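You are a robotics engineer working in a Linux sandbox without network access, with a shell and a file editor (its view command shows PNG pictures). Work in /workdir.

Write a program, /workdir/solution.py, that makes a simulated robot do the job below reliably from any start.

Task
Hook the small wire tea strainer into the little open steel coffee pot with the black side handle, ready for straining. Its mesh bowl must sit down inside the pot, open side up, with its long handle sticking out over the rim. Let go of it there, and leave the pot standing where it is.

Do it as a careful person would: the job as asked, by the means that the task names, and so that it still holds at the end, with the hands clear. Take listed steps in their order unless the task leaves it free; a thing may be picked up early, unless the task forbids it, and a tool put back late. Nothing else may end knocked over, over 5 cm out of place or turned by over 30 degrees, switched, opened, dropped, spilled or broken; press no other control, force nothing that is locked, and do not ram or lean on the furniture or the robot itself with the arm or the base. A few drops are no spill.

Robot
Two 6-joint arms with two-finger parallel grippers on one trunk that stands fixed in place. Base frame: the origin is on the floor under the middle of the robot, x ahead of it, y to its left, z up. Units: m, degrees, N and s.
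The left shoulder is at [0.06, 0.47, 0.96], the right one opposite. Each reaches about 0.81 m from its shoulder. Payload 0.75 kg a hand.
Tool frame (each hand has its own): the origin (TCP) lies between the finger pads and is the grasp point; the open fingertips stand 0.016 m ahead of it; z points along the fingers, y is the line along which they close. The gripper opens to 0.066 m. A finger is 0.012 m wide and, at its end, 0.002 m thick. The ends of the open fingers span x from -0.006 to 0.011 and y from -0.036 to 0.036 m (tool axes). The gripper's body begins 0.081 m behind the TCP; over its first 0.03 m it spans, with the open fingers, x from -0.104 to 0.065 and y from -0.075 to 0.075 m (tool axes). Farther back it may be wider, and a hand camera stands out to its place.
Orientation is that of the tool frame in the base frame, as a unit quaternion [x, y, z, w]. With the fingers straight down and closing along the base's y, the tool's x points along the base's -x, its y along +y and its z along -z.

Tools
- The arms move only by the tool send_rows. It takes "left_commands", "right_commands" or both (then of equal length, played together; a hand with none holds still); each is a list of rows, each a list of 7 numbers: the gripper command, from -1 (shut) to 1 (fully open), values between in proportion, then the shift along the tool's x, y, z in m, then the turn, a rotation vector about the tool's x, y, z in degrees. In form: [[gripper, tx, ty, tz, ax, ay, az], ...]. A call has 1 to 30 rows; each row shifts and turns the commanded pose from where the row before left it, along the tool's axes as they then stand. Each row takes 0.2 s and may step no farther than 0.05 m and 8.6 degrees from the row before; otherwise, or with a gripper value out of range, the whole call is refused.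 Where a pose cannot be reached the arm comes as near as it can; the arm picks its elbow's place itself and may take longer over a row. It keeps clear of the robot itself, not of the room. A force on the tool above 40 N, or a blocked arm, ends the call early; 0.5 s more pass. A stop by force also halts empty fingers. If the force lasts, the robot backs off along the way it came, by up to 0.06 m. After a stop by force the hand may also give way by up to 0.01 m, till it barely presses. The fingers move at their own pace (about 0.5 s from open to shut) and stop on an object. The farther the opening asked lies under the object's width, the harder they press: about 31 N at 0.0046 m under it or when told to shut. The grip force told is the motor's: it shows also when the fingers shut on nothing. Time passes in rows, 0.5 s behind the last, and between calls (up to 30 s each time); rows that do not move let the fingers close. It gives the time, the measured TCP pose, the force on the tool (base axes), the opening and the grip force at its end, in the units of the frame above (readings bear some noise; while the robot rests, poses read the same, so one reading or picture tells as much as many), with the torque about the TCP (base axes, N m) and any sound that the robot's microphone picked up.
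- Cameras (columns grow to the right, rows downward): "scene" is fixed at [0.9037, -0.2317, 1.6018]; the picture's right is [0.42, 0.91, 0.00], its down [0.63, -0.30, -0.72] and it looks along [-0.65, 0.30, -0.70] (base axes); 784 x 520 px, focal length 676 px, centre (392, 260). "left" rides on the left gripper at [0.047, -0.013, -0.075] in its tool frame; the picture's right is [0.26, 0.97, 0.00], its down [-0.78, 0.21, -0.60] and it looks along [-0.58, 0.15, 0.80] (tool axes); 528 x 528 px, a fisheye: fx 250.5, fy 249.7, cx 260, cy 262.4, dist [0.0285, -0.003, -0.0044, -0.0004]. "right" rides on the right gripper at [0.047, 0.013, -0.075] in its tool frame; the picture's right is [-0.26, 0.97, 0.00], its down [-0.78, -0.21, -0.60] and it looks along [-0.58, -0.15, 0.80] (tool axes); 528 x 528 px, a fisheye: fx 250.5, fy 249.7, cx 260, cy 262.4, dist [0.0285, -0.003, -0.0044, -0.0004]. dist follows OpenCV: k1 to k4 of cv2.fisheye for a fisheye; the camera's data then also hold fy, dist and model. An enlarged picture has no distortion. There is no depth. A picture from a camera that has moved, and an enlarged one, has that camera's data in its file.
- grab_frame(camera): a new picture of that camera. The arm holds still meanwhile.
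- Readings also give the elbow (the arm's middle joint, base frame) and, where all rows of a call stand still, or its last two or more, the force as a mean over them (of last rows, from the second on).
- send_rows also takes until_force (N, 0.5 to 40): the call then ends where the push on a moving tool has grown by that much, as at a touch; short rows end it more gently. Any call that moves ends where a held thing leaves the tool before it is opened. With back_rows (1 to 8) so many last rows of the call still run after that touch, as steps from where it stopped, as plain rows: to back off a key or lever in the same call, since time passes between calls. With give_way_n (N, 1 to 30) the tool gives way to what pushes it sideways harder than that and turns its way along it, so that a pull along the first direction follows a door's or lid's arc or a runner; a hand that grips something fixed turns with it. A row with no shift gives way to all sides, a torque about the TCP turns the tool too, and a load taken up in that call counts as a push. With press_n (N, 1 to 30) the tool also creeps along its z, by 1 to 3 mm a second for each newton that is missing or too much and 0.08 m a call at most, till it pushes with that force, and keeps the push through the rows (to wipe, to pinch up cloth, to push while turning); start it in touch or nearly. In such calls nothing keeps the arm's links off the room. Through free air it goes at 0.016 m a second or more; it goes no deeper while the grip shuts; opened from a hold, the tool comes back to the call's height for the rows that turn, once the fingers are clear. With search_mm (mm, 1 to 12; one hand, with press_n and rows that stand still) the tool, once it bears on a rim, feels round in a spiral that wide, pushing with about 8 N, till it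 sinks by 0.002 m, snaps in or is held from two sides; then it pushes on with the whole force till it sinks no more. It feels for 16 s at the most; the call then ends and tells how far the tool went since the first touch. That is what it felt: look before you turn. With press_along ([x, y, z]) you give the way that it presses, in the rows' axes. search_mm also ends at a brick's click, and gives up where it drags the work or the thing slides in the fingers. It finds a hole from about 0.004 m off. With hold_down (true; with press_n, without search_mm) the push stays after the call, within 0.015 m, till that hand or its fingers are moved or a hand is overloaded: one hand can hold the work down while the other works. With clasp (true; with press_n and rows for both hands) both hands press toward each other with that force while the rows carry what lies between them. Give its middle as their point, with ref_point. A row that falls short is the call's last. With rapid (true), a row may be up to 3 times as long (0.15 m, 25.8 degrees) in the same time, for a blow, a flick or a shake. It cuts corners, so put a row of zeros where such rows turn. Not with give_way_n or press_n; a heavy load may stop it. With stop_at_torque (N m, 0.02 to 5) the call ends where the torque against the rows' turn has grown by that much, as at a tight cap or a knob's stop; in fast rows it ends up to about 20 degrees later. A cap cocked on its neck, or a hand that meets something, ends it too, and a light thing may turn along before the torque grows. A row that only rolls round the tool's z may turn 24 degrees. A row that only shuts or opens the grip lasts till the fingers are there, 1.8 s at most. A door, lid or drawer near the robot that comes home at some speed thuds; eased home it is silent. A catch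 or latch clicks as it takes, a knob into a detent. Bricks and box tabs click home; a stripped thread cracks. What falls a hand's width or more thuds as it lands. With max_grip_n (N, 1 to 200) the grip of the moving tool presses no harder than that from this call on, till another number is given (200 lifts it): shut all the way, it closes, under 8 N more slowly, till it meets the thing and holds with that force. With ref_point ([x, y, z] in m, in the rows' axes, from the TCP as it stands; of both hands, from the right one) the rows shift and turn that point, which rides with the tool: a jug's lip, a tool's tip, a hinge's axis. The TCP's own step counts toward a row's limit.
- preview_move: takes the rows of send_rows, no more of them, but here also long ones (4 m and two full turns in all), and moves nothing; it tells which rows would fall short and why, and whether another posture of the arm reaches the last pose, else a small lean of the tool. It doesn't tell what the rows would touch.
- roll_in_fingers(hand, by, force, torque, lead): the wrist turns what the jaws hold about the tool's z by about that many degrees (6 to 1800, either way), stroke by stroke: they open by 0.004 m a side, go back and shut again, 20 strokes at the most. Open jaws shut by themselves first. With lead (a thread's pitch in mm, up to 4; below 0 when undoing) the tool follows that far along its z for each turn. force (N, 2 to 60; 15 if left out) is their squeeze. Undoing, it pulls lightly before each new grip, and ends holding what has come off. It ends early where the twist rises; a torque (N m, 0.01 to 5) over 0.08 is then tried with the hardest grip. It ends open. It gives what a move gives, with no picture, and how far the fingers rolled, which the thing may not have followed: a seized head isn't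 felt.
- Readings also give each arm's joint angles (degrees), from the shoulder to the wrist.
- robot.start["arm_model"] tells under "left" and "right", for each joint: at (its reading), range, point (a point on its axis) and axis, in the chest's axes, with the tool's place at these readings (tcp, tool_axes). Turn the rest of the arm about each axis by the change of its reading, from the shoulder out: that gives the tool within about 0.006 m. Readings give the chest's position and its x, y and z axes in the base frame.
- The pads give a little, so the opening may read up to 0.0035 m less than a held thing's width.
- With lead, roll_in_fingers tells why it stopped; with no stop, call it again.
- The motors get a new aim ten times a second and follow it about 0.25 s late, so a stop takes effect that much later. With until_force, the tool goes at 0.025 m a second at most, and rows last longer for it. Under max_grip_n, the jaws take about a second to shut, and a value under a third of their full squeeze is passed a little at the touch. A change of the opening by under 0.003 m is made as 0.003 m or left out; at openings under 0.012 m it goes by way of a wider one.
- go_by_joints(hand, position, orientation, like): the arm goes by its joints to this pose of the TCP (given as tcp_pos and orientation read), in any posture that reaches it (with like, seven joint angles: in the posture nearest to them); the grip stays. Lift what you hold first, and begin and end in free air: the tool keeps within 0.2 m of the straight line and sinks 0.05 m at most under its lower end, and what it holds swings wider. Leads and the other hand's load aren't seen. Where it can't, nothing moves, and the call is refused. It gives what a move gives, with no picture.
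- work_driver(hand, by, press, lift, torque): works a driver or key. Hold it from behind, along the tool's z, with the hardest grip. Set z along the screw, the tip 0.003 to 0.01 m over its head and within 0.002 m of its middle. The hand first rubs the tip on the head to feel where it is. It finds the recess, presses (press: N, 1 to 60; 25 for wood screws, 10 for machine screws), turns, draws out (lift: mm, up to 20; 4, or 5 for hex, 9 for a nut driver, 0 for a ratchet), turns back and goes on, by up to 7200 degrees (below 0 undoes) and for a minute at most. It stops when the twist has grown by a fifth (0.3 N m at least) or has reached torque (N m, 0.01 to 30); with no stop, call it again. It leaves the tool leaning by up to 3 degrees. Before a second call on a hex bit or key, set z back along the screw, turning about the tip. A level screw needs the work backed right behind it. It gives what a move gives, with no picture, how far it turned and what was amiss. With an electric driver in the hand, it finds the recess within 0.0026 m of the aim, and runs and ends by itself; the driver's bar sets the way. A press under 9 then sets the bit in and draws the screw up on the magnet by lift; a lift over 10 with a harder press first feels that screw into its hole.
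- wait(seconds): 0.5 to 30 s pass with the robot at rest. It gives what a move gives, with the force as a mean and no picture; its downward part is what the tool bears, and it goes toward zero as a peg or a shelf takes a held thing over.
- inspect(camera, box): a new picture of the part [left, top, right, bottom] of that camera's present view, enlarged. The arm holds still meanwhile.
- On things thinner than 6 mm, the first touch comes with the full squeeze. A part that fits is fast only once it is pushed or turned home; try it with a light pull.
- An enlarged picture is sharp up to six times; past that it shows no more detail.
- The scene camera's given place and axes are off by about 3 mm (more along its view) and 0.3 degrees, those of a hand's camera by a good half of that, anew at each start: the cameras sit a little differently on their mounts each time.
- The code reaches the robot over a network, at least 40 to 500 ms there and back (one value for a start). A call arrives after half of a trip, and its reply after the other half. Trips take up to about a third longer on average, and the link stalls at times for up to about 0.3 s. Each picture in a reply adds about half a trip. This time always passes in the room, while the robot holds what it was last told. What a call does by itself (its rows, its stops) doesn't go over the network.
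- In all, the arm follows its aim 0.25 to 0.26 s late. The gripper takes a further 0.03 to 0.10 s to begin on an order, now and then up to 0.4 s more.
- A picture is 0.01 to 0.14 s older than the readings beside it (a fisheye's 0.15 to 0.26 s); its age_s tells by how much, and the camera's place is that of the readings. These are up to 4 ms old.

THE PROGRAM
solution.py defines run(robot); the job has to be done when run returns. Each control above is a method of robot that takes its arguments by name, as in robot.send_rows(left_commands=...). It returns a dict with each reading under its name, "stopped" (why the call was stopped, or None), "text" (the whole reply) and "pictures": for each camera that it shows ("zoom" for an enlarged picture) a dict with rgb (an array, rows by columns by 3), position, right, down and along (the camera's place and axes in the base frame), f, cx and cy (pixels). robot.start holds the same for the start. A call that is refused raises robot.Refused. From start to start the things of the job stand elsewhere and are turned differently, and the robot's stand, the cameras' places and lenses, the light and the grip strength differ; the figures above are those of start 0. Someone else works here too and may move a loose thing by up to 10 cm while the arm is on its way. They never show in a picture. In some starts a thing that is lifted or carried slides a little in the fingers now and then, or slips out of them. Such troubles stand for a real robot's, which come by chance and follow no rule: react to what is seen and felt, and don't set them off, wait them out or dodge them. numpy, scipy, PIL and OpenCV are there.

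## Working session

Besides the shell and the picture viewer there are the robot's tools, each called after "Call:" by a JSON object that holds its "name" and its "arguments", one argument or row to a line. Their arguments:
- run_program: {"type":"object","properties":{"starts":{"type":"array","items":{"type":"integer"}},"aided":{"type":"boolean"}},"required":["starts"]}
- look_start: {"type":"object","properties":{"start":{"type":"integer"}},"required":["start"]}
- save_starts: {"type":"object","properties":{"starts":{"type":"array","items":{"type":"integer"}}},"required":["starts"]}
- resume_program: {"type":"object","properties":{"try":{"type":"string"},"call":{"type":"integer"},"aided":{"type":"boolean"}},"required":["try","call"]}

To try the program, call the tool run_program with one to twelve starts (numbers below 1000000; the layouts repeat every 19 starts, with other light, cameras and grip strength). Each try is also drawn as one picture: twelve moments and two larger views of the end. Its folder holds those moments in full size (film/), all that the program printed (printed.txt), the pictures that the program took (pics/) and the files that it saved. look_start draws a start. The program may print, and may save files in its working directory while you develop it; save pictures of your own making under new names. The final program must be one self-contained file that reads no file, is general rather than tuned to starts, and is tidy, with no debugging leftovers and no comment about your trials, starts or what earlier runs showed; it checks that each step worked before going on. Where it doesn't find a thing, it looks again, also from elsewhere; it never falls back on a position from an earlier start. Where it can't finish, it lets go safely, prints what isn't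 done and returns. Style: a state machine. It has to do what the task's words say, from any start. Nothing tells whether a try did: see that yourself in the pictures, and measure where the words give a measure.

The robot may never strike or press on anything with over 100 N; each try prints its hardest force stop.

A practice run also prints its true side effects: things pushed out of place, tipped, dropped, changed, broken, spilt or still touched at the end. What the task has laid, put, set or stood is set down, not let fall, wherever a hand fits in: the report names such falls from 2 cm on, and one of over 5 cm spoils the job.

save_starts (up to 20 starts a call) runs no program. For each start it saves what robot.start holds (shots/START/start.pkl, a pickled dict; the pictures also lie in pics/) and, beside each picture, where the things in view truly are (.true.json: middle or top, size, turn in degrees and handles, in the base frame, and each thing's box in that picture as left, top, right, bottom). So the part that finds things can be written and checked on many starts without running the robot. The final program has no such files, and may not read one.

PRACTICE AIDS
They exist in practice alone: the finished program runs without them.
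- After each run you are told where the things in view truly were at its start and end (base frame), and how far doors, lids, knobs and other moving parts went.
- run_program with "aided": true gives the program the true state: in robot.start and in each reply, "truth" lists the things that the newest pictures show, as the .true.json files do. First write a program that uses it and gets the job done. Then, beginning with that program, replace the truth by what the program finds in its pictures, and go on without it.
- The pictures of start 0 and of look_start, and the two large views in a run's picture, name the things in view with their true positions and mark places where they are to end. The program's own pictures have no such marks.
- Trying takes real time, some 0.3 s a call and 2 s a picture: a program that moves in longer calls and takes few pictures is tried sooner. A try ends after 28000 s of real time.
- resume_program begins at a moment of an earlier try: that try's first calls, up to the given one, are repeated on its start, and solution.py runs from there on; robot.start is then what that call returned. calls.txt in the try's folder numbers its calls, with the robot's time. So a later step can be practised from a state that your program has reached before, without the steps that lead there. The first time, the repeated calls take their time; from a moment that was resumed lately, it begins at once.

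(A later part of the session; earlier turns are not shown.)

```bash
cd /workdir; wc -l dev/sol.py; cat solution.py; ls runs | tail -5; sed -n 1,330p dev/sol.py
```

```text
1065 dev/sol.py
import sys; sys.path.insert(0,'/workdir/dev')
from faults import run
032_start8
033_start14
033_start15
033_start5
033_start7
"""Hooks the wire tea strainer into the little coffee pot.

Both things are found by fitting wire models to the edges in enlarged pictures.  One hand takes the
strainer by its handle, guided by its own camera; the other hand stays aside and lends its camera, so that
strainer and pot are seen from several sides while the bowl is lowered in.  A strainer that lies badly for
this is first turned, brought nearer or stood up again.

Lengths are metres, angles radians unless named otherwise, poses 4 x 4 matrices in the base frame.
"""
from collections import namedtuple
from contextlib import suppress
from itertools import combinations, product, takewhile

import cv2
import numpy as np
from numpy.linalg import inv, norm
from scipy.ndimage import gaussian_filter1d
from scipy.optimize import least_squares
from scipy.spatial.transform import Rotation

X, Y, UP = np.eye(3)
DEGREE = np.pi / 180
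ROUND = np.arange(0, 360, 10) * DEGREE

COUNTER = 0.88
WORK_AREA = np.array([[0.32, -0.36], [0.76, 0.50]])
TILES = [np.array([x, y, COUNTER]) for x in (0.44, 0.64) for y in np.arange(-0.26, 0.5, 0.17)]

# Each thing's origin is the middle of its rim, with x along its handle and z out of its opening.
BOWL_RADIUS, FOOT_RADIUS, BOWL_DEPTH, WIRE = 0.0362, 0.0322, 0.049, 0.0019
HANDLE_LENGTH = 0.158
POT_RADIUS, POT_HEIGHT = 0.0396, 0.0645
POT_GRIP, POT_GRIP_RADIUS = np.array([[0.059, 0.0, 0.011], [0.099, 0.0, 0.024]]), 0.015

UPPER_ARM, FOREARM, ELBOW_SET, HAND_LENGTH = np.hypot(0.3, 0.06), 0.3, np.arctan2(0.06, 0.3), 0.2
HAND_POINTS = np.array([[x, side * y, z] for x in (-0.008, 0.011) for side in (-1, 1)
                        for y, z in ((0.01, 0.016), (0.036, 0.016), (0.055, -0.02), (0.07, -0.05))]
                       + [[x, y, -0.081] for x in np.linspace(-0.104, 0.065, 5) for y in np.linspace(-0.075, 0.075, 5)])

# Where the left hand waits and watches the counter from: x, y, z, and yaw and lean in degrees.
POSTS = [(0.36, 0.34, 1.23, 128, 50), (0.28, 0.27, 1.23, 145, 50), (0.34, 0.46, 1.14, 125, 60)]


# ---------------------------------------------------------------------------------------------- poses

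def turn(vector):
    return Rotation.from_rotvec(vector).as_matrix()


def unit(v):
    return v / (norm(v, axis=-1, keepdims=True) + 1e-12)


def pose(position=(0, 0, 0), rotation=np.eye(3)):
    T = np.eye(4)
    T[:3, :3], T[:3, 3] = rotation, position
    return T


def apply(T, points):
    """The points in the frame of one pose, or of each of a stack of poses."""
    return points @ np.swapaxes(T[..., :3, :3], -1, -2) + T[..., None, :3, 3]


def raised(T, height):
    return pose(height * UP) @ T


def nudged(T, step):
    """T shifted by step[:3] and turned about its own origin by step[3:], in base axes."""
    return pose(T[:3, 3] + step[:3], turn(step[3:]) @ T[:3, :3])


def difference(A, B):
    """The step that nudges A onto B."""
    return np.r_[B[:3, 3] - A[:3, 3], Rotation.from_matrix(B[:3, :3] @ A[:3, :3].T).as_rotvec()]


def distance(A, B):
    """How far apart two poses are, a turn counting by what it moves 0.2 m from its axis."""
    step = difference(A, B)
    return max(norm(step[:3]), 0.2 * norm(step[3:]))


def spun(T, angles):
    """T turned about the vertical through its origin by each of the angles."""
    return np.array([nudged(T, np.r_[0, 0, 0, angle * UP]) for angle in angles])


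def tumbled(T, pivot):
    """T tipped about the pivot towards every side, by up to a right angle."""
    angles = np.arange(-88, 89, 8) * DEGREE
    return [pose(pivot, turn([a, b, 0])) @ pose(-pivot) @ T for a, b in product(angles, angles) if np.hypot(a, b) < np.pi / 2]


def tipped(up):
    """The least rotation that makes this direction point up."""
    return Rotation.align_vectors([UP], [unit(np.array(up, float))])[0].as_matrix()


def yaw_of(T):
    return np.arctan2(T[..., 1, 0], T[..., 0, 0])


def tilt_of(T):
    return np.arccos(np.clip(T[2, 2], -1, 1))


def gap(A, B):
    """How far apart two poses are over the counter."""
    return norm(A[..., :2, 3] - B[..., :2, 3], axis=-1)


def pointing(yaw, lean):
    """Tool axes with level jaws, the wrist leaning over from the vertical towards the yaw."""
    return turn(yaw * UP) @ turn(lean * Y) @ np.diag([1.0, -1.0, -1.0])


def camera_pose(picture):
    axes = np.array([picture["right"], picture["down"], picture["along"]], float).T
    return pose(picture["position"], Rotation.from_matrix(axes).as_matrix())


# --------------------------------------------------------------------------------------------- shapes

def ring(radius, z, thick, count):
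    a = np.linspace(0, 2 * np.pi, count, endpoint=False)
    return np.c_[radius * np.cos(a), radius * np.sin(a), z + 0 * a, -np.sin(a), np.cos(a), 0 * a, thick + 0 * a]


def rod(start, end, thick, count):
    start, end = np.array(start, float), np.array(end, float)
    along = (np.arange(count)[:, None] + 0.5) / count
    return np.c_[start + along * (end - start), np.tile([*unit(end - start), thick], (count, 1))]


def half_width(along):
    """Half the distance between the handle's two wires."""
    return np.interp(along, [0.038, 0.145, HANDLE_LENGTH], [0.0119, 0.008, 0])


def wire_loop():
    return np.vstack([rod([a, side * half_width(a), 0], [b, side * half_width(b), 0], 0.0014, count)
                      for side in (-1, 1) for a, b, count in ((0.038, 0.145, 30), (0.145, HANDLE_LENGTH, 6))])


class Shape:
    """A thing as sampled wires (place, direction, half thickness) round an open, opaque cup."""

    def __init__(self, name, cup, rings, handle):
        self.name, self.cup = name, cup
        rows = np.vstack([rings, handle])
        self.points, self.tangents, self.thick = rows[:, :3], rows[:, 3:6], rows[:, 6]
        self.round = np.arange(len(rows)) < len(rings)

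    def hides(self, eye, points):
        """Which of the points lie behind the cup's wall as seen from the eye, all in the thing's frame."""
        radius, depth = self.cup
        d = unit(eye - points)
        a, b = (d[:, :2] ** 2).sum(1) + 1e-9, (points[:, :2] * d[:, :2]).sum(1)
        root = b * b - a * ((points[:, :2] ** 2).sum(1) - radius ** 2)
        t = (-b + np.array([[-1], [1]]) * np.sqrt(np.maximum(root, 0))) / a
        z = points[:, 2] + t * d[:, 2]
        return ((root > 0) & (t > 0.008) & (z < -0.002) & (z > -depth)).any(0)


class Fingers:
    """Two wedges that thicken outwards from their tips."""

    def __init__(self, opening):
        self.opening = opening

    def hides(self, eye, points):
        """Which of the points lie behind a finger as seen from the eye, all in the tool's frame."""
        t = (np.array([[-0.007], [0.0], [0.007]]) - eye[0]) / (points[:, 0] - eye[0] + 1e-9)
        hits = eye + t[..., None] * (points - eye)
        out, back = np.abs(hits[..., 1]) - self.opening / 2, 0.017 - hits[..., 2]
        return ((t > 0) & (t < 1) & (back > 0) & (back < 0.1) & (out > 0) & (out < 0.003 + 0.6 * back)).any(0)


STRAINER = Shape("strainer", (0.033, BOWL_DEPTH - 0.004),
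                 np.vstack([ring(BOWL_RADIUS, 0, WIRE, 72), ring(FOOT_RADIUS, -BOWL_DEPTH, WIRE, 64)]), wire_loop())
POT = Shape("pot", (POT_RADIUS, POT_HEIGHT), ring(POT_RADIUS, 0, 0.0011, 96),
            np.vstack([rod([0.042, 0, -0.003], [0.057, 0, 0.009], 0.004, 4), rod(*POT_GRIP, POT_GRIP_RADIUS, 12)]))


def grounded(rotation, place=(0, 0)):
    """The strainer turned like this, just touching the counter."""
    return pose([*place, COUNTER + WIRE - (STRAINER.points @ rotation[2]).min()], rotation)


# The ways in which a thing can rest on the counter; the first is standing.
RESTS = {POT: [pose((COUNTER + POT_HEIGHT) * UP)],
         STRAINER: [grounded(tipped(up)) for up in (UP, (-0.2, 0.976, 0.08), (-0.2, -0.976, 0.08))]}


def settled(shape, T):
    """The nearest pose in which the thing rests on the counter."""
    rest = max(RESTS[shape], key=lambda each: each[2, :3] @ T[2, :3])
    return pose([*T[:2, 3], 0], turn((yaw_of(T) - yaw_of(rest)) * UP)) @ rest


# How far each of the six freedoms of a pose may be off.
ON_COUNTER = np.array([0.02, 0.02, 0.0003, 0.2 * DEGREE, 0.2 * DEGREE, 6 * DEGREE])
UNMOVED = np.array([0.001, 0.001, 0.0003, 0.2 * DEGREE, 0.2 * DEGREE, 2 * DEGREE])
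FREE = np.array([0.01] * 3 + [6 * DEGREE] * 3)
IN_GRIP = np.array([0.005] * 3 + [5 * DEGREE] * 3)
HAND_TRAVELLED = np.array([0.012] * 3 + [4 * DEGREE] * 3)
HAND_MOVED = np.array([0.005] * 3 + [1.5 * DEGREE] * 3)
HAND_STILL = np.array([0.002] * 3 + [0.3 * DEGREE] * 3)


# ------------------------------------------------------------------------------------------- pictures

class View:
    """A picture with its camera, and a field that tells which way the fine edges run."""

    def __init__(self, picture, correction=np.eye(4)):
        camera = correction @ camera_pose(picture)
        self.eye, self.axes = camera[:3, 3], camera[:3, :3].T
        self.f, self.centre = picture["f"], np.array([picture["cx"], picture["cy"]]) - 0.5
        self.rgb, self.blockers, self.fields = picture["rgb"], {}, {}
        light = np.log(self.rgb.astype(np.float32).mean(2) + 24)
        detail = cv2.GaussianBlur(light, (0, 0), 0.9) - cv2.GaussianBlur(light, (0, 0), 2.0)
        gx, gy = cv2.Scharr(detail, -1, 1, 0), cv2.Scharr(detail, -1, 0, 1)
        power = cv2.GaussianBlur(gx * gx + gy * gy, (0, 0), 1.0)
        self.edges = np.dstack([gx * gx - gy * gy, 2 * gx * gy]) / (power + np.median(power) + 1e-6)[..., None]

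    def field(self, blur):
        blur = round(2 ** (round(2 * np.log2(max(blur, 0.7))) / 2), 2)
        if blur not in self.fields:
            self.fields[blur] = cv2.GaussianBlur(self.edges, (0, 0), blur) - cv2.blur(self.edges, (101, 101))
        return self.fields[blur]

    def project(self, points):
        """Pixels of the points, and the pixels that a metre spans there."""
        c = (points - self.eye) @ self.axes.T
        scale = self.f / np.maximum(c[..., 2], 0.005)
        return c[..., :2] * scale[..., None] + self.centre, scale

    def scale(self, T):
        return self.f / norm(T[:3, 3] - self.eye)

    def ray(self, T):
        return unit(T[:3, 3] - self.eye)

    def edge_on(self, T):
        """Whether a thing's rings look like straight lines from here, and so would fit any straight edge."""
        return abs(self.ray(T) @ T[:3, 2]) < 0.25

    def inside(self, points):
        pixels = self.project(points)[0]
        return ((pixels > 2) & (pixels < np.array(self.rgb.shape[1::-1]) - 3)).all(-1)

    def visible(self, shape, T):
        points = apply(T, shape.points)
        seen = self.inside(points) & (norm(points - self.eye, axis=1) > 0.06)
        for blocker, U in {**self.blockers, shape: T}.items():
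            local = apply(inv(U), np.vstack([self.eye, points]))
            seen &= ~blocker.hides(local[0], local[1:])
        return seen

    def outline(self, shape, T, keep):
        """Pixels, normals in the picture and scales of the kept samples."""
        pixels, scale = self.project(apply(T, shape.points[keep]))
        run = unit(self.project(apply(T, shape.points[keep] + 1e-3 * shape.tangents[keep]))[0] - pixels)
        return pixels, run[..., ::-1] * [1, -1], scale

    def agreement(self, pixels, normals, thick, blur):
        """From -1 to 1: how well the edges run along both flanks of wires that are this many pixels thick."""
        total = 0
        for flank in (-0.9, 0.9):
            grid = (pixels + flank * thick[..., None] * normals).astype(np.float32)
            total = total + cv2.remap(self.field(blur), grid, None, cv2.INTER_LINEAR) / 2
        nx, ny = normals[..., 0], normals[..., 1]
        return total[..., 0] * (nx * nx - ny * ny) + total[..., 1] * 2 * nx * ny

    def scores(self, shape, poses, keep, blur):
        """The mean agreement of the kept samples for each of a stack of poses."""
        if keep.sum() < 4:
            return np.zeros(len(poses))
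        blur, out = blur * self.scale(poses[len(poses) // 2]), []
        for chunk in np.array_split(poses, len(poses) // 2000 + 1):
            pixels, normals, scale = self.outline(shape, chunk, keep)
            out.append(self.agreement(pixels, normals, shape.thick[keep] * scale, blur).mean(1))
        return np.concatenate(out)

    def quality(self, shape, T, part=True):
        """How well the part of the shape that shows lies on edges."""
        return float(self.scores(shape, T[None], self.visible(shape, T) & part, 0.0004)[0])

    def slide(self, shape, T, reach, part=True):
        """The best score and pose among shifts of the shape's outline across the picture."""
        keep, step = self.visible(shape, T) & part, max(0.0014, reach / 45)
        if keep.sum() < 12:
            return 0.0, T
        pixels, normals, scale = self.outline(shape, T, keep)
        line = np.arange(-int(reach / step), int(reach / step) + 1) * step
        shifts = np.stack(np.meshgrid(line, line), -1).reshape(-1, 2)
        shifts = shifts[norm(shifts, axis=1) <= reach] * self.scale(T)
        score = self.agreement(pixels + shifts[:, None], normals, shape.thick[keep] * scale, 0.6 * step * self.scale(T)).mean(1)
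        ray = T[:3, 3] - self.eye
        found = ray + shifts[np.argmax(score)] @ self.axes[:2] / self.project(T[:3, 3])[1]
        return score.max() * np.sqrt(keep.sum()), pose(self.eye, turn(np.cross(unit(ray), unit(found)))) @ pose(-self.eye) @ T

    def leverage(self, shape, T, keep):
        """How far each kept sample moves across its wire, as seen from here, when the pose is nudged."""
        points = apply(T, shape.points[keep])
        across = unit(np.cross(points - self.eye, shape.tangents[keep] @ T[:3, :3].T))
        across *= np.sign((across @ self.axes[:2].T * self.outline(shape, T, keep)[1]).sum(1))[:, None]
        return np.hstack([across, np.cross(points - T[:3, 3], across)])

    def refine(self, shape, T, spread, part=True):
        """Pull the shape onto the edges; spread tells how far each of the six freedoms may go."""
        total, stiff = np.zeros(6), np.diag(1 / spread ** 2)
        for width in (0.002, 0.0014, 0.001, 0.0007, 0.0006):
            keep = self.visible(shape, T) & part
            if keep.sum() < 12:
                break
            (pixels, normals, scale), J = self.outline(shape, T, keep), self.leverage(shape, T, keep)
            offsets = np.linspace(-3.5, 3.5, 43) * width
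            probes = pixels[:, None] + (offsets * scale[:, None])[..., None] * normals[:, None]
            fit = self.agreement(probes, normals[:, None], (shape.thick[keep] * scale)[:, None], 0.3 * width * np.median(scale))
            liking = np.exp(6 * gaussian_filter1d(fit, 1.2, axis=0))
            step = np.zeros(6)
            for _ in range(12):
                window = np.exp(-0.5 * ((offsets - (J @ step)[:, None]) / width) ** 2)
                share = window * liking / (window * (liking + 4)).sum(1, keepdims=True).clip(1e-9)
                weight = share.sum(1) / (3 * width) ** 2
                aim = (share @ offsets) / share.sum(1).clip(1e-9)
```

```bash
cd /workdir; sed -n 330,700p dev/sol.py
```

```text
                aim = (share @ offsets) / share.sum(1).clip(1e-9)
                step = np.linalg.solve(J.T @ (weight[:, None] * J) + stiff, J.T @ (weight * aim) - stiff @ total)
            T, total = nudged(T, step), total + step
        return T

    def locate(self, shape, guess, reach, spread):
        """The best quality and pose of a thing that is expected within reach of the guess."""
        guesses = [guess]
        if reach:
            swings = np.vstack([np.zeros(6), np.diag(spread)[3:] * 0.8, np.diag(spread)[3:] * -0.8])
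            slid = sorted((self.slide(shape, nudged(guess, swing), reach) for swing in swings), key=first)
            guesses += [T for _, T in slid[-2:]]
        fits = [self.refine(shape, T, spread) for T in guesses]
        return max(((self.quality(shape, T), T) for T in fits), key=first)

    def sharpness(self, shape, T):
        """The matrix that turns an error of a fitted pose into multiples of what this picture can tell."""
        keep = self.visible(shape, T)
        (pixels, normals, scale), J = self.outline(shape, T, keep), self.leverage(shape, T, keep)
        fit = self.agreement(pixels[None], normals, shape.thick[keep] * scale, 0.0004 * self.scale(T))[0].clip(0)
        weight = fit / ((2.5 / scale) ** 2 + (0.3 * shape.thick[keep]) ** 2)
        ray = np.r_[T[:3, 3] - self.eye, 0, 0, 0]
        floor = np.diag(np.array([0.0003] * 3 + [0.7 * DEGREE] * 3) ** 2) + 0.008 ** 2 * np.outer(ray, ray)
        return inv(np.linalg.cholesky(inv(J.T @ (weight[:, None] * J) + np.diag(0.1 / FREE ** 2)) + floor))

    def hunt(self, shape, rests, step=0.0025):
        """The poses at which the shape's rings fit best, if it lies on the counter in one of these ways."""
        found = []
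        for rest in rests:
            grid = np.stack(np.meshgrid(*(np.arange(low, high, step) for low, high in WORK_AREA.T), [rest[2, 3]]), -1)
            places = grid[self.inside(grid)]
            if len(places):
                poses = np.tile(rest, (len(places), 1, 1))
                poses[:, :3, 3] = places
                local_eye = apply(inv(pose(places.mean(0), rest[:3, :3])), self.eye)[0]
                keep = shape.round & ~shape.hides(local_eye, shape.points) & (np.arange(len(shape.points)) % 2 == 0)
                score = self.scores(shape, poses, keep, 0.5 * step) * np.sqrt(keep.sum())
                found += [(score[k], poses[k]) for k in np.argsort(score)[-200:]]
        return distinct(found, 0.02, 3)

    def complete(self, shape, T, spread):
        """From a pose that fits the rings, find the handle: the poorer of both parts' qualities, and the pose."""
        T = self.refine(shape, T, spread, shape.round)
        turned = T @ spun(np.eye(4), np.arange(0, 360, 1.0) * DEGREE)
        T = self.refine(shape, turned[np.argmax(self.scores(shape, turned, ~shape.round, 0.001))], spread)
        return min(self.quality(shape, T, shape.round), self.quality(shape, T, ~shape.round)), T


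def first(pair):
    return pair[0]


def distinct(scored, spacing, count):
    """The best few of the scored poses that lie well apart."""
    best = []
    for _, T in sorted(scored, key=first, reverse=True):
        if len(best) < count and all(gap(T, other) > spacing for other in best):
            best.append(T)
    return best


# ----------------------------------------------------------------------------------------------- arms

class Stopped(Exception):
    """A move ended before its end."""


class Arm:
    """One arm.  Its tool is commanded to `aim`, read at `read`, and truly stands at `read @ bias`."""

    def __init__(self, robot, side):
        self.robot, self.side, self.sign = robot, side, 1 if side == "left" else -1
        self.shoulder = np.array([0.06, 0.47 * self.sign, 0.96])
        self.bias, self.doubt, self.trim, self.grip, self.adrift = np.eye(4), HAND_TRAVELLED, np.zeros(7), 1.0, False
        self.take(robot.start)
        self.aim, self.mount = self.read, inv(self.read) @ camera_pose(robot.start["pictures"][side])
        self.posts = [pose([x, y * self.sign, z], pointing(yaw * DEGREE * self.sign, lean * DEGREE)) for x, y, z, yaw, lean in POSTS]

    @property
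    def tool(self):
        return self.read @ self.bias

    @property
    def empty(self):
        return self.opening < 0.0008

    def take(self, reply):
        rotation = Rotation.from_quat(reply[f"{self.side}_orientation"]).as_matrix()
        self.read, self.opening = pose(reply[f"{self.side}_tcp_pos"], rotation), reply[f"{self.side}_opening"]
        if reply["stopped"]:
            self.aim, self.adrift = self.reading(self.joints(self.tool) + self.lead(self.tool, 0)), True
            raise Stopped(reply["stopped"])

    def wrist(self, tools):
        """The wrist's place from the shoulder, for one true tool pose or a stack."""
        T = tools @ inv(self.bias)
        return T[..., :3, 3] - HAND_LENGTH * T[..., :3, 2] - self.shoulder

    def joints(self, tools):
        """The seven joint readings in degrees, along the first axis, for one true tool pose or a stack."""
        wrist, R = self.wrist(tools), (tools @ inv(self.bias))[..., :3, :3]
        span = norm(wrist, axis=-1)
        bend = np.arccos(np.clip((span ** 2 - UPPER_ARM ** 2 - FOREARM ** 2) / (2 * UPPER_ARM * FOREARM), -1, 0.998))
        waist = np.arctan2(wrist[..., 1], wrist[..., 0])
        upper = np.arccos(wrist[..., 2] / span) - np.arctan2(FOREARM * np.sin(bend), UPPER_ARM + FOREARM * np.cos(bend))
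        forearm = Rotation.from_euler("ZY", np.stack([waist, upper + bend], -1).reshape(-1, 2))
        M = forearm.inv().as_matrix().reshape(R.shape) @ R
        return np.degrees([-self.sign * waist, upper - ELBOW_SET, 0 * span, bend + ELBOW_SET,
                           -self.sign * np.arctan2(M[..., 1, 2], M[..., 0, 2]), np.arccos(np.clip(M[..., 2, 2], -1, 1)),
                           -self.sign * np.arctan2(M[..., 2, 1], -M[..., 2, 0])])

    def reading(self, joints):
        """The tool pose that is read at these joint readings."""
        waist, shoulder, _, elbow, twist, bend, roll = np.radians(joints)
        upper = turn(-self.sign * waist * UP) @ turn((shoulder + ELBOW_SET) * Y)
        fore = upper @ turn((elbow - ELBOW_SET) * Y)
        R = fore @ turn(-self.sign * twist * UP) @ turn(bend * Y) @ turn(-self.sign * roll * UP)
        return pose(self.shoulder + UPPER_ARM * upper[:, 2] + FOREARM * fore[:, 2] + HAND_LENGTH * R[:, 2], R)

    def body(self, tool):
        """Points along the arm and round its hand."""
        waist, shoulder = np.radians(self.joints(tool)[:2])
        elbow = self.shoulder + UPPER_ARM * (turn(-self.sign * waist * UP) @ turn((shoulder + ELBOW_SET) * Y))[:, 2]
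        corners = [self.shoulder, elbow, self.shoulder + self.wrist(tool), tool[:3, 3]]
        return np.vstack([*np.linspace(corners[:-1], corners[1:], 6), apply(tool, HAND_POINTS)])

    def strain(self, tools):
        """0 for a pose with room to spare, 1 near a limit of the arm, infinite beyond."""
        span, q = norm(self.wrist(tools), axis=-1), self.joints(tools)
        near = np.array([(span - 0.52) / 0.08, (0.3 - span) / 0.08, (q[1] - 58) / 10, (np.abs(q[4]) - 70) / 60,
                         (35 - q[5]) / 25, (q[5] - 108) / 16, (np.abs(q[6]) - 110) / 55]).clip(0)
        return np.where(near.max(0) > 1, np.inf, (near ** 3).sum(0))

    def lead(self, tool, way):
        """How far each joint's command has to run ahead against friction and sag, if it moves that way (-1 to 1)."""
        reach = norm(self.wrist(tool)[:2])
        forward = np.array([0.16, 0.45 - 1.5 * reach, 0, -0.05, 0.2, 0.1, 0])
        backward = np.array([-0.17, -0.35 - 4.6 * reach, 0, -0.8, -0.16, -0.4, 0])
        return (forward + backward) / 2 + way * (forward - backward) / 2 + self.trim

    def send(self, aims):
        rows = []
        for aim in aims:
            step = difference(self.aim, aim)
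            count = int(max(norm(step[:3]) / 0.045, norm(step[3:]) / (8 * DEGREE))) + 1
            for _ in range(count):
                axes = self.aim[:3, :3].T
                rows.append([self.grip, *(axes @ step[:3] / count), *np.degrees(axes @ step[3:] / count)])
                self.aim = nudged(self.aim, step / count)
        for k in range(0, len(rows), 30):
            self.take(self.robot.send_rows(**{f"{self.side}_commands": np.array(rows[k:k + 30]).tolist()}))

    def follow(self, tools, pace):
        """Lead the tool along straight lines through the poses, by about `pace` a row."""
        aims, reached, way = [], self.joints(self.tool), np.zeros(7)
        for start, end in zip([self.tool] + tools, tools):
            step, count = difference(start, end), int(distance(start, end) / pace) + 1
            for k in range(count):
                tool = nudged(start, step * (k + 1) / count)
                joints = self.joints(tool)
                moves = np.abs(joints - reached) > 0.08
                way, reached = np.where(moves, np.sign(joints - reached), way), np.where(moves, joints, reached)
                aims.append(self.reading(joints + self.lead(tool, way)))
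        self.doubt = HAND_MOVED
        self.send(aims + [aims[-1]] * 2 + [self.reading(joints + self.lead(tool, 0))])
        self.trim = np.clip(self.trim + 0.4 * (joints - self.joints(self.tool)), -1, 1)
        if self.adrift:
            self.travel(tool)

    def travel(self, tool):
        """A move through free air by the joints.  It also settles what the aim is after a stop."""
        joints, self.trim, self.adrift, self.doubt = self.joints(tool), np.zeros(7), False, HAND_TRAVELLED
        aim = self.reading(joints + self.lead(tool, 0))
        try:
            reply = self.robot.go_by_joints(hand=self.side, position=aim[:3, 3].tolist(), like=joints.tolist(),
                                            orientation=Rotation.from_matrix(aim[:3, :3]).as_quat().tolist())
        except self.robot.Refused:
            return self.follow([tool], 0.02)
        self.aim = aim
        self.take(reply)

    def set_grip(self, grip):
        self.grip = grip
        self.send([self.aim] * 5)


# ----------------------------------------------------------------------------------------------- eyes

Sighting = namedtuple("Sighting", "arm shape pose sharpness ray handle")


def sighting(arm, view, shape, T):
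    return Sighting(arm, shape, T, view.sharpness(shape, T), view.ray(T), view.quality(shape, T, ~shape.round))


def crossed(sightings, shape):
    """Whether the thing was seen from two clearly different sides."""
    rays = [seen.ray for seen in sightings if seen.shape is shape]
    return any(a @ b < np.cos(30 * DEGREE) for a, b in combinations(rays, 2))


class Eyes:
    """Keeps track of where the things are.  A camera is named by its arm, the fixed one by None."""

    def __init__(self, robot, arms):
        self.robot, self.arms = robot, arms
        self.where, self.doubt = {}, {}
        self.holder, self.held = None, None

    def place(self, shape):
        """Where the thing is expected now."""
        if shape is STRAINER and self.holder:
            self.where[shape] = self.holder.tool @ self.held
        return self.where[shape]

    def on_pot(self, shape, T):
        return shape is STRAINER and gap(T, self.where[POT]) < POT_RADIUS + FOOT_RADIUS

    def freedom(self, shape):
        return FREE if self.on_pot(shape, self.where[shape]) else ON_COUNTER

    def expect(self, shape, T):
        """Note that a thing lies loose at about this pose."""
        self.where[shape] = T if self.on_pot(shape, T) else settled(shape, T)
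        self.doubt[shape] = self.freedom(shape)
        if shape is STRAINER:
            self.holder = None

    def view(self, arm, points, margin):
        """An enlarged picture of the points and a margin round them; None if they are out of sight."""
        whole = self.robot.start["pictures"][arm.side if arm else "scene"]
        c = apply(inv(arm.tool @ arm.mount if arm else camera_pose(whole)), points)
        off_axis = np.arctan2(norm(c[:, :2], axis=1), c[:, 2]).clip(0, 1.4)
        pixels = unit(c[:, :2]) * (off_axis if arm else np.tan(off_axis))[:, None] * whole["f"] + [whole["cx"], whole["cy"]]
        size = np.array(whole["rgb"].shape[1::-1])
        if ((pixels < 0) | (pixels > size)).any(1).mean() > 0.8:
            return None
        pad = margin * whole["f"] / np.median(norm(c, axis=1))
        low, high = np.maximum(pixels.min(0) - pad, 0), np.minimum(pixels.max(0) + pad, size)
        half = size / 2 * np.clip(((high - low) / size).max(), 1 / 6, 0.7)
        middle = np.clip((low + high) / 2, half, size - half)
        box = [int(edge) for edge in (*(middle - half), *(middle + half))]
        picture = self.robot.inspect(camera=arm.side if arm else "scene", box=box)["pictures"]["zoom"]
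        if arm:
            arm.read = camera_pose(picture) @ inv(arm.mount)
        view = View(picture, arm.tool @ inv(arm.read) if arm else np.eye(4))
        view.blockers = {shape: self.place(shape) for shape in self.where}
        view.blockers.update({Fingers(each.opening): each.tool for each in self.arms})
        return view

    def sight(self, arm, reaches):
        """In one picture of one camera, look for each thing within its reach of where it is expected."""
        parts = [apply(self.place(shape), shape.points[shape.points[:, 0] < 0.1]) for shape in reaches]
        view, sightings = self.view(arm, np.vstack(parts), 0.7 * max(reaches.values()) + 0.006), []
        for shape, reach in reaches.items() if view else ():
            quality, T = view.locate(shape, self.place(shape), reach, FREE)
            if min(quality, view.quality(shape, T, shape.round)) > 0.28 and view.visible(shape, T).sum() > 50:
                view.blockers[shape] = T
                sightings.append(sighting(arm, view, shape, T))
        return sightings

    def measure(self, reaches, cameras):
        """Look at the things with as many of the cameras as it takes; returns what was seen."""
        sightings = []
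        for arm in cameras:
            if not all(crossed(sightings, shape) for shape in reaches):
                sightings += self.sight(arm, reaches)
        self.fuse(sightings)
        return sightings

    def fuse(self, sightings):
        """Move the things and the hands so that they fit the sightings best."""
        before = {**{shape: self.place(shape) for shape in self.where}, **{arm: arm.tool for arm in self.arms}}
        doubt = {**self.doubt, **{arm: arm.doubt for arm in self.arms}}

        def placed(steps):
            return {key: nudged(T, step) for (key, T), step in zip(before.items(), steps.reshape(-1, 6))}

        def misfits(steps):
            now = placed(steps)
            expected = {**before, STRAINER: now[self.holder] @ self.held} if self.holder else before
            out = [difference(expected[key], now[key]) / doubt[key] for key in now]
            for seen in sightings:
                shift = before[seen.arm] @ inv(now[seen.arm]) if seen.arm else np.eye(4)
                out.append(seen.sharpness @ difference(seen.pose, shift @ now[seen.shape]))
            return np.concatenate(out)

        after = placed(least_squares(misfits, np.zeros(6 * len(before)), loss="soft_l1", f_scale=2, x_scale=0.01).x)
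        self.where = {shape: after[shape] for shape in self.where}
        for arm in self.arms:
            arm.bias = inv(arm.read) @ after[arm]
        if self.holder:
            self.held = inv(self.holder.tool) @ self.where[STRAINER]

    def adopt(self, seen):
        """Take over what one camera shows of a loose thing."""
        self.doubt[seen.shape] = self.freedom(seen.shape)
        self.fuse([seen])
        self.doubt[seen.shape] = UNMOVED

    def confirm(self, shape, arm):
        """Whether the camera shows a loose thing about where it is expected, the strainer with its handle."""
        for seen in self.sight(arm, {shape: 0.012}):
            if shape is POT or seen.handle > 0.2:
                self.adopt(seen)
                return True
        return False

    def take_bearings(self, arm, shapes):
        """Learn from one of the things how a resting hand's camera truly points."""
        for shape in shapes if arm.doubt is HAND_TRAVELLED else ():
            sightings = self.sight(arm, {shape: 0.16 * norm(self.place(shape)[:3, 3] - arm.tool[:3, 3])})
            if sightings:
                self.fuse(sightings)
                arm.doubt = HAND_STILL
                return

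    def recognise(self, arm, shape, view, hints, spread):
        """Check hints at the thing's rings, in a second picture aimed at each; the best sighting, or None."""
        found = []
        for T in hints:
            T = view.refine(shape, T, spread, shape.round)
            if view.quality(shape, T, shape.round) > 0.3:
                close = self.view(arm, T[None, :3, 3], shape.points[:, 0].max()) or view
                quality, T = close.complete(shape, T, spread)
                if quality > 0.25 and (close.visible(shape, T) & ~shape.round).sum() > 8 and not close.edge_on(T):
                    found.append((quality, sighting(arm, close, shape, T)))
        return max(found, key=first)[1] if found else None

    def search(self, shape, arm, place, rests):
        """Whether the camera shows the thing resting on the counter near the place."""
        if arm and shape is STRAINER:
            self.take_bearings(arm, [POT])
        view = self.view(arm, place[None], 0.13)
        if view is None:
            return False
        heights = (-0.025, 0, 0.025) if arm and arm.doubt is HAND_TRAVELLED else (0,)
        others = [self.place(other)[:3, 3] - view.eye for other in self.where if other is not shape]
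        hints = [T for T in view.hunt(shape, [raised(rest, height) for rest, height in product(rests, heights)])
                 if all(norm(np.cross(view.ray(T), other)) > 0.03 for other in others)]
        seen = self.recognise(arm, shape, view, hints, FREE if arm else ON_COUNTER)
        if seen:
            self.expect(shape, seen.pose)
            self.adopt(seen)
        return bool(seen)

    def scan(self, cameras, T, pivot):
        """The strainer's pose, if a camera shows it tipped any way about the pivot from this pose."""
        for arm in cameras:
            view = self.view(arm, pivot[None], 0.13)
            guesses = [guess for guess in tumbled(T, pivot) if view and not view.edge_on(guess)]
            hints = distinct([view.slide(STRAINER, guess, 0.04, STRAINER.round) for guess in guesses], 0.006, 5)
            seen = self.recognise(arm, STRAINER, view, hints, FREE)
            if seen:
                return seen.pose
        return None

    def find_on_pot(self, cameras):
        """Whether the strainer is seen to have fallen into or onto the pot."""
        pot = self.place(POT)
        T = self.scan(cameras[:2], raised(pot, 0.01), pot[:3, 3])
        found = T is not None and self.on_pot(STRAINER, T) and T[:3, 0] @ pot[:3, 0] < np.cos(30 * DEGREE)
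        if found:
            self.expect(STRAINER, T)
        return found

    def find(self, shape, cameras):
        """Whether a loose thing is found, looking in the likeliest places and ways first."""
        standing, lying = RESTS[shape][:1], [T for rest in RESTS[shape][1:2] for T in spun(rest, ROUND)]
        last = [np.r_[self.place(shape)[:2, 3], COUNTER]] if shape in self.where else []
```

```bash
cd /workdir; sed -n 700,1065p dev/sol.py
```

```text
        def anywhere(arms, places, rests):
            return bool(rests) and any(self.search(shape, arm, place, rests) for arm, place in product(arms, places))

        if last and (any(self.confirm(shape, arm) for arm in cameras) or anywhere(cameras, last, standing)):
            return True
        hints = View(self.robot.grab_frame(camera="scene")["pictures"]["scene"]).hunt(shape, standing)
        return (anywhere([None], [T[:3, 3] for T in hints], standing)
                or (shape is STRAINER and self.find_on_pot(cameras))
                or anywhere(cameras, last, lying)
                or anywhere(cameras, TILES, standing)
                or anywhere([None], TILES, lying))

    def find_held(self, cameras):
        """Whether the strainer is seen at the hand that took it, even if it has swung in the fingers."""
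        seen = self.measure({STRAINER: 0.025}, cameras)
        if not seen:
            T = self.scan(cameras[:2], self.place(STRAINER), self.holder.tool[:3, 3])
            if T is None:
                return False
            self.held = inv(self.holder.tool) @ T
        return crossed(seen, STRAINER) or bool(seen + self.measure({STRAINER: 0.06}, cameras[::-1]))

    def post(self, arm):
        """The first of the arm's posts at which it does not hide the things from the fixed camera."""
        eye = camera_pose(self.robot.start["pictures"]["scene"])[:3, 3]
        rays = unit(np.vstack([apply(self.place(shape), shape.points[::12]) for shape in self.where]) - eye)
        room = [norm(np.cross(arm.body(T)[:, None] - eye, rays), axis=-1).min() for T in arm.posts]
        return arm.posts[np.argmax(np.minimum(room, 0.08))]


# ------------------------------------------------------------------------------------------- planning

Grasp = namedtuple("Grasp", "tool width cost")  # The tool's pose in the strainer's frame.
Goals = namedtuple("Goals", "poses costs in_pot")  # The costs are those of what is left to do from there.
Plan = namedtuple("Plan", "arm grasp goal in_pot")

# Across both wires of the handle, or on the bowl's wall, which also serves for a strainer on its side.
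HANDLE_GRASPS = [Grasp(pose([along, 0, -0.001], pointing(0, lean * DEGREE)), 2 * half_width(along) + 0.0015,
                       ((along - 0.1) / 0.05) ** 2 + ((lean - 36) / 30) ** 2)
                 for along in (0.09, 0.1, 0.11, 0.12, 0.13) for lean in (18, 24, 30, 36, 42, 47)]
WALL_GRASPS = [Grasp(pose(turn(azimuth * UP) @ [BOWL_RADIUS, 0, -0.002], pointing(azimuth + side * np.pi / 2, lean * DEGREE)),
                     0.0045, 0.3 + ((lean - 25) / 40) ** 2)
               for azimuth in np.arange(60, 301, 15) * DEGREE for side in (-1, 1) for lean in (-55, -45, -35, 15, 25, 35, 45, 55)]

STRAINER_POINTS = STRAINER.points[::6]
POT_TOPS = [(np.zeros(3), POT_RADIUS)] + [(place + POT_GRIP_RADIUS * UP, POT_GRIP_RADIUS) for place in np.linspace(*POT_GRIP, 3)]
HOVER = 0.02  # The gap under the strainer while it is carried.


def headroom(pot, points, margin=0.018):
    """How far the points, along the last axis but one, stay above the counter and the pot."""
    floor = COUNTER
    for top, radius in POT_TOPS:
        top = apply(pot, top)[0]
        floor = np.maximum(floor, np.where(norm(points[..., :2] - top[:2], axis=-1) < radius + margin, top[2], 0))
    return (points[..., 2] - floor).min(-1)


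def clear(poses, pot, margin):
    """At which of these poses on the counter the strainer keeps that far from the pot."""
    return headroom(pot, apply(poses, STRAINER_POINTS), margin) > -0.001


def effort(arm, tools, pot, lift):
    """The cost of tool poses that have to be reached from, or left for, a place that much higher."""
    cost = arm.strain(tools) + arm.strain(raised(tools, lift))
    return np.where(headroom(pot, apply(tools, HAND_POINTS)) > 0.01, cost, np.inf)


def swing(starts, ends):
    """The cost of turning the held strainer."""
    angle = np.arccos(np.clip(((starts[..., :3, :3] * ends[..., :3, :3]).sum((-1, -2)) - 1) / 2, -1, 1))
    return np.where(angle < 140 * DEGREE, 0.1 * angle ** 2, np.inf)


def route(start, goal, hold, pot):
    """Tool poses that carry the strainer from over the start to over the goal, clear of the pot."""
    step = difference(start, goal)
    stations = np.array([nudged(start, share * step) for share in np.linspace(0, 1, 9)])
    points = apply(stations, np.vstack([STRAINER_POINTS, apply(hold, HAND_POINTS)]))
    lowest = np.pad(stations[:, 2, 3] - headroom(pot, points, 0.03), 1, "edge")
    heights = np.max([lowest[:-2], lowest[1:-1], lowest[2:]], 0) + HOVER
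    stations[:, 2, 3] = np.maximum(heights, min(start[2, 3], heights[-1]))
    return stations @ hold


def seats(pot):
    """The strainer's poses in the pot, its handle well away from the pot's."""
    return Goals(spun(pot, np.arange(50, 311, 5) * DEGREE), 0, True)


def spots(strainer, pot, home, rotation=np.eye(3)):
    """Poses on the counter, turned any way: where the strainer is, and between its home and the pot."""
    way = home[:2, 3] - pot[:2, 3]
    places = [strainer[:2, 3]] + [pot[:2, 3] + far * unit(way) for far in np.arange(max(norm(way), 0.15), 0.1, -0.04)]
    poses = np.concatenate([spun(grounded(rotation, place), ROUND) for place in places])
    return poses[clear(poses, pot, 0.025)]


def cheapest(choices, strainer, pot, all_goals):
    """The best plan that can be followed all the way with one of the choices of arm and grasp, or None."""
    options = []
    for (arm, grasp), goals in product(choices, all_goals):
        put = effort(arm, goals.poses @ grasp.tool, pot, BOWL_DEPTH + HOVER if goals.in_pot else 2 * HOVER)
        costs = grasp.cost + swing(strainer, goals.poses) + put + goals.costs
        options += [(costs[k], Plan(arm, grasp, goals.poses[k], goals.in_pot))
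                    for k in np.argsort(costs)[:12] if np.isfinite(costs[k])]
    for _, plan in sorted(options, key=first):
        tools = route(strainer, plan.goal, plan.grasp.tool, pot)
        if np.isfinite(plan.arm.strain(tools[1:])).all() and np.abs(np.diff(plan.arm.joints(tools))).max() < 60:
            return plan
    return None


def make_plan(arms, strainer, pot, home, mishaps):
    """The cheapest next carry: into the pot, or to a spot from where that can be done.

    With every mishap the costs of the grasps are stirred more, so that other ones get their turn.
    """
    ends, stops = seats(pot), spots(strainer, pot, home)
    turning = swing(stops[:, None], ends.poses)
    onward = np.min([grasp.cost + effort(arm, stops @ grasp.tool, pot, 0.06)
                     + (turning + effort(arm, ends.poses @ grasp.tool, pot, BOWL_DEPTH + HOVER)).min(1)
                     for arm, grasp in product(arms, HANDLE_GRASPS)], 0)
    chance, choices = np.random.default_rng(mishaps), []
    for arm, grasp in product(arms, HANDLE_GRASPS + WALL_GRASPS):
        cost = grasp.cost + effort(arm, strainer @ grasp.tool, pot, 0.06) + 0.5 * mishaps * chance.random()
        if np.isfinite(cost):
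            choices.append((arm, grasp._replace(cost=cost)))
    return cheapest(choices, strainer, pot, [ends, Goals(stops, 1.5 + 2 * gap(stops, strainer) + onward, False)])


# -------------------------------------------------------------------------------------- state machine

class Job:
    """Each state is a method that does one step, checks it, and returns the next state."""

    PATIENCE = 150  # States, after which the strainer is only put back and let go.

    def __init__(self, robot):
        self.robot, self.arms = robot, [Arm(robot, "left"), Arm(robot, "right")]
        self.eyes = Eyes(robot, self.arms)
        self.arm, self.helper = self.arms
        self.lookouts = list(zip(*(arm.posts for arm in self.arms)))
        self.plan, self.home, self.trouble = None, None, "it took too many tries"
        self.steps, self.mishaps = 0, 0

    def run(self):
        state = self.survey
        while state:
            self.steps += 1
            try:
                state = state() if self.steps < self.PATIENCE + 15 else self.give_up()
            except (Stopped, self.robot.Refused, np.linalg.LinAlgError) as error:
                state = self.failed(f"a step was cut short ({error})", self.lift if self.eyes.holder else self.release)

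    @property
    def strainer(self):
        return self.eyes.place(STRAINER)

    @property
    def pot(self):
        return self.eyes.place(POT)

    @property
    def cameras(self):
        return [None, self.helper, self.arm]

    @property
    def hold(self):
        """The tool's pose in the frame of the held strainer."""
        return inv(self.eyes.held)

    def failed(self, trouble, state):
        self.trouble, self.mishaps = trouble, self.mishaps + 1
        print(f"Trouble: {trouble}.")
        return state

    def go_to_post(self, arm):
        post = self.eyes.post(arm) if self.eyes.where else arm.posts[0]
        if distance(post, arm.tool) > 0.05:
            arm.travel(post)

    def before_grasp(self, back):
        """The tool's pose this far from the planned grasp, upwards and out of the bowl's opening."""
        return pose(back * unit(UP + self.strainer[:3, 2])) @ self.strainer @ self.plan.grasp.tool

    def replan(self, *all_goals):
        """The best plan for the strainer as it now lies in the fingers, or None."""
        return cheapest([(self.arm, Grasp(self.hold, self.arm.opening, 0))], self.strainer, self.pot, all_goals)

    def seated(self):
        """Whether the bowl hangs upright in the pot, with the handle over the rim."""
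        bowl, handle = apply(self.strainer, np.array([[0, 0, 0], 0.08 * X]))[:, 2] - self.pot[2, 3]
        return gap(self.strainer, self.pot) < 0.008 and tilt_of(self.strainer) < 15 * DEGREE and bowl < 0.008 and handle > -0.002

    def survey(self):
        """With empty hands: find both things, and see whether the job is done."""
        for shape in (POT, STRAINER):
            if not self.eyes.find(shape, self.cameras):
                return self.failed(f"the {shape.name} was not found", self.look_elsewhere)
        if self.home is None:
            self.home = self.strainer
        return self.check if self.eyes.on_pot(STRAINER, self.strainer) else self.choose

    def look_elsewhere(self):
        if not self.lookouts:
            return self.give_up
        for arm, post in zip(self.arms, self.lookouts.pop()):
            arm.travel(post)
            self.eyes.take_bearings(arm, list(self.eyes.where))
        return self.survey

    def check(self):
        self.eyes.doubt[STRAINER] = FREE
        self.eyes.measure({STRAINER: 0.02, POT: 0}, self.cameras)
        self.eyes.doubt[STRAINER] = UNMOVED
        return self.finish if self.seated() else self.failed("the strainer does not sit right in the pot", self.choose)

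    def choose(self):
        if self.steps > self.PATIENCE:
            return self.give_up
        self.plan = make_plan(self.arms, self.strainer, self.pot, self.home, self.mishaps)
        if self.plan is None:
            return self.failed("no grasp brings the strainer to the pot", self.give_up)
        self.arm, self.helper = sorted(self.arms, key=lambda arm: arm is not self.plan.arm)
        return self.approach

    def approach(self):
        eyes = self.eyes
        self.go_to_post(self.helper)
        self.arm.travel(raised(self.before_grasp(0.05), 0.06))
        unseen = [shape for shape in (POT, STRAINER) if not eyes.confirm(shape, None)]
        eyes.take_bearings(self.helper, sorted((POT, STRAINER), key=lambda shape: shape in unseen))
        for shape in unseen:
            if not eyes.confirm(shape, self.helper):
                return self.failed(f"the {shape.name} is no longer seen at its place", self.retreat)
        return self.align

    def align(self):
        """Come round the grasp in stages, all but the last corrected by the hand's own camera."""
        stages = [(0.05, 0.04, 15 * DEGREE), (0.025, 0.006, 3 * DEGREE), (0.0, 0.004, 2.5 * DEGREE)]
        arm, stage = self.arm, 0
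        for _ in range(9):
            back, shift, angle = stages[stage]
            arm.follow([self.before_grasp(back)], 0.008)
            if back:
                seen = self.eyes.sight(arm, {STRAINER: 0.04 if stage == 0 else 0.01})
                if not seen:
                    return self.failed("the hand's camera does not see the strainer", self.retreat)
                arm.bias = inv(arm.read) @ self.strainer @ inv(seen[0].pose) @ arm.tool
            error = difference(arm.tool, self.before_grasp(back))
            if norm(error[:3]) < shift and norm(error[3:]) < angle:
                stage += 1
                if stage == len(stages):
                    return self.grip
        return self.failed("the hand does not come into line", self.retreat)

    def grip(self):
        self.arm.set_grip(-1.0)
        if self.arm.empty or abs(self.arm.opening - self.plan.grasp.width) > 0.004:
            return self.failed("the fingers did not get hold", self.release)
        self.eyes.held = inv(self.arm.tool) @ self.strainer
        self.eyes.holder, self.eyes.doubt[STRAINER], self.mishaps = self.arm, IN_GRIP, 0
        return self.lift

    def lift(self):
        """Raise the strainer clear of what is under it, and see how it lies in the fingers."""
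        for _ in range(4):
            room = headroom(self.pot, apply(self.strainer, STRAINER_POINTS))
            if room < HOVER / 2 or self.arm.adrift:
                self.arm.follow([raised(self.arm.tool, max(HOVER - room, 0.005))], 0.008)
            if self.arm.empty:
                return self.failed("the strainer has left the fingers", self.release)
            if not self.eyes.find_held(self.cameras):
                return self.failed("the held strainer is not seen", self.put_back)
            if headroom(self.pot, apply(self.strainer, STRAINER_POINTS)) > HOVER / 2:
                return self.carry if self.mishaps < 4 and self.steps < self.PATIENCE else self.put_back
        return self.failed("the strainer does not come along", self.release)

    def carry(self):
        """Go one leg of the way, after a fresh look at the pot."""
        if not self.eyes.find(POT, self.cameras):
            return self.failed("the pot was not found", self.put_back)
        spot = self.plan.goal[None]
        plan = self.replan(seats(self.pot) if self.plan.in_pot else Goals(spot[clear(spot, self.pot, 0.018)], 0, False))
        if plan is None:
            return self.failed("the goal is out of reach with this hold", self.put_back)
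        self.plan, tools = plan, route(self.strainer, plan.goal, self.hold, self.pot)
        leg = list(takewhile(lambda tool: gap(tool, tools[0]) < 0.15, tools))
        self.arm.follow(leg, 0.015)
        if len(leg) < len(tools):
            return self.lift
        return self.insert if plan.in_pot else self.set_down

    def insert(self):
        """Lower the bowl in stages, each checked against the pot's rim from several sides."""
        stages = [(BOWL_DEPTH + HOVER, 0.025), (BOWL_DEPTH + 0.008, 0.002), (0.03, 0.003), (0.008, 0.009)]
        stage = 0
        for _ in range(12):
            height, tolerance = stages[stage]
            depth = min(height, BOWL_DEPTH)
            if stage:
                level = tilt_of(self.strainer) < 2.5 * DEGREE or stage > 1
                axes = (self.strainer if level else self.plan.goal)[:3, :3]
                self.arm.follow([pose(self.pot[:3, 3] + (height - depth) * UP + depth * axes[:, 2], axes) @ self.hold], 0.007)
            seen = self.eyes.measure({STRAINER: 0.012 if stage else 0.025, POT: 0 if stage else 0.01}, self.cameras)
            if not any(a.arm is b.arm for a, b in combinations(seen, 2)):
                return self.failed("strainer and pot are not seen together", self.lift)
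            entering = apply(self.strainer, -depth * UP)[0] - self.pot[:3, 3] - (height - depth) * UP
            if tilt_of(self.strainer) > 9 * DEGREE or (stage > 1 and np.abs(entering).max() > 0.009) or self.arm.empty:
                return self.failed("the strainer has shifted in the fingers", self.lift)
            if norm(entering[:2]) < tolerance and (tilt_of(self.strainer) < 5 * DEGREE or stage != 1):
                stage += 1
                if stage == len(stages):
                    self.eyes.expect(STRAINER, raised(self.strainer, self.pot[2, 3] - self.strainer[2, 3]))
                    return self.release
        return self.failed("the bowl does not come into line with the pot", self.lift)

    def put_back(self):
        """Take the strainer to the counter near its home, upright if the hold allows."""
        upright, as_held = (spots(self.strainer, self.pot, self.home, R) for R in (np.eye(3), tipped(self.strainer[2, :3])))
        self.plan = (self.replan(Goals(upright, 2 * gap(upright, self.home), False))
                     or self.replan(Goals(as_held, 2 * gap(as_held, self.home), False))
                     or self.plan._replace(goal=grounded(self.strainer[:3, :3], self.home[:2, 3]), in_pot=False))
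        self.arm.follow(list(route(self.strainer, self.plan.goal, self.hold, self.pot)), 0.015)
        return self.set_down

    def set_down(self):
        for height in (0.018, 0.003):
            if self.arm.empty:
                return self.failed("the strainer has left the fingers", self.release)
            self.eyes.find_held(self.cameras)
            goal = self.plan.goal
            if not self.replan(Goals(goal[None], 0, False)):
                goal = grounded(self.strainer[:3, :3], self.strainer[:2, 3])
            self.arm.follow([raised(goal, height) @ self.hold], 0.007)
        return self.release

    def release(self):
        if self.eyes.holder:
            self.eyes.expect(STRAINER, self.strainer)
        self.arm.set_grip(1.0)
        return self.retreat

    def retreat(self):
        """Draw the open hand back and up, and out of the cameras' way."""
        back = self.arm.tool @ pose(-0.03 * UP)
        self.arm.follow([back, raised(back, max(COUNTER + 0.15 - back[2, 3], 0))], 0.012)
        self.go_to_post(self.arm)
        return self.survey

    def finish(self):
        print("Done: the strainer sits in the pot.")

    def give_up(self):
        with suppress(Stopped, self.robot.Refused):
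            if self.eyes.holder:
                self.release()
                self.retreat()
        print(f"Not done: the strainer is not hooked into the pot, because {self.trouble}.")


def run(robot):
    Job(robot).run()
```

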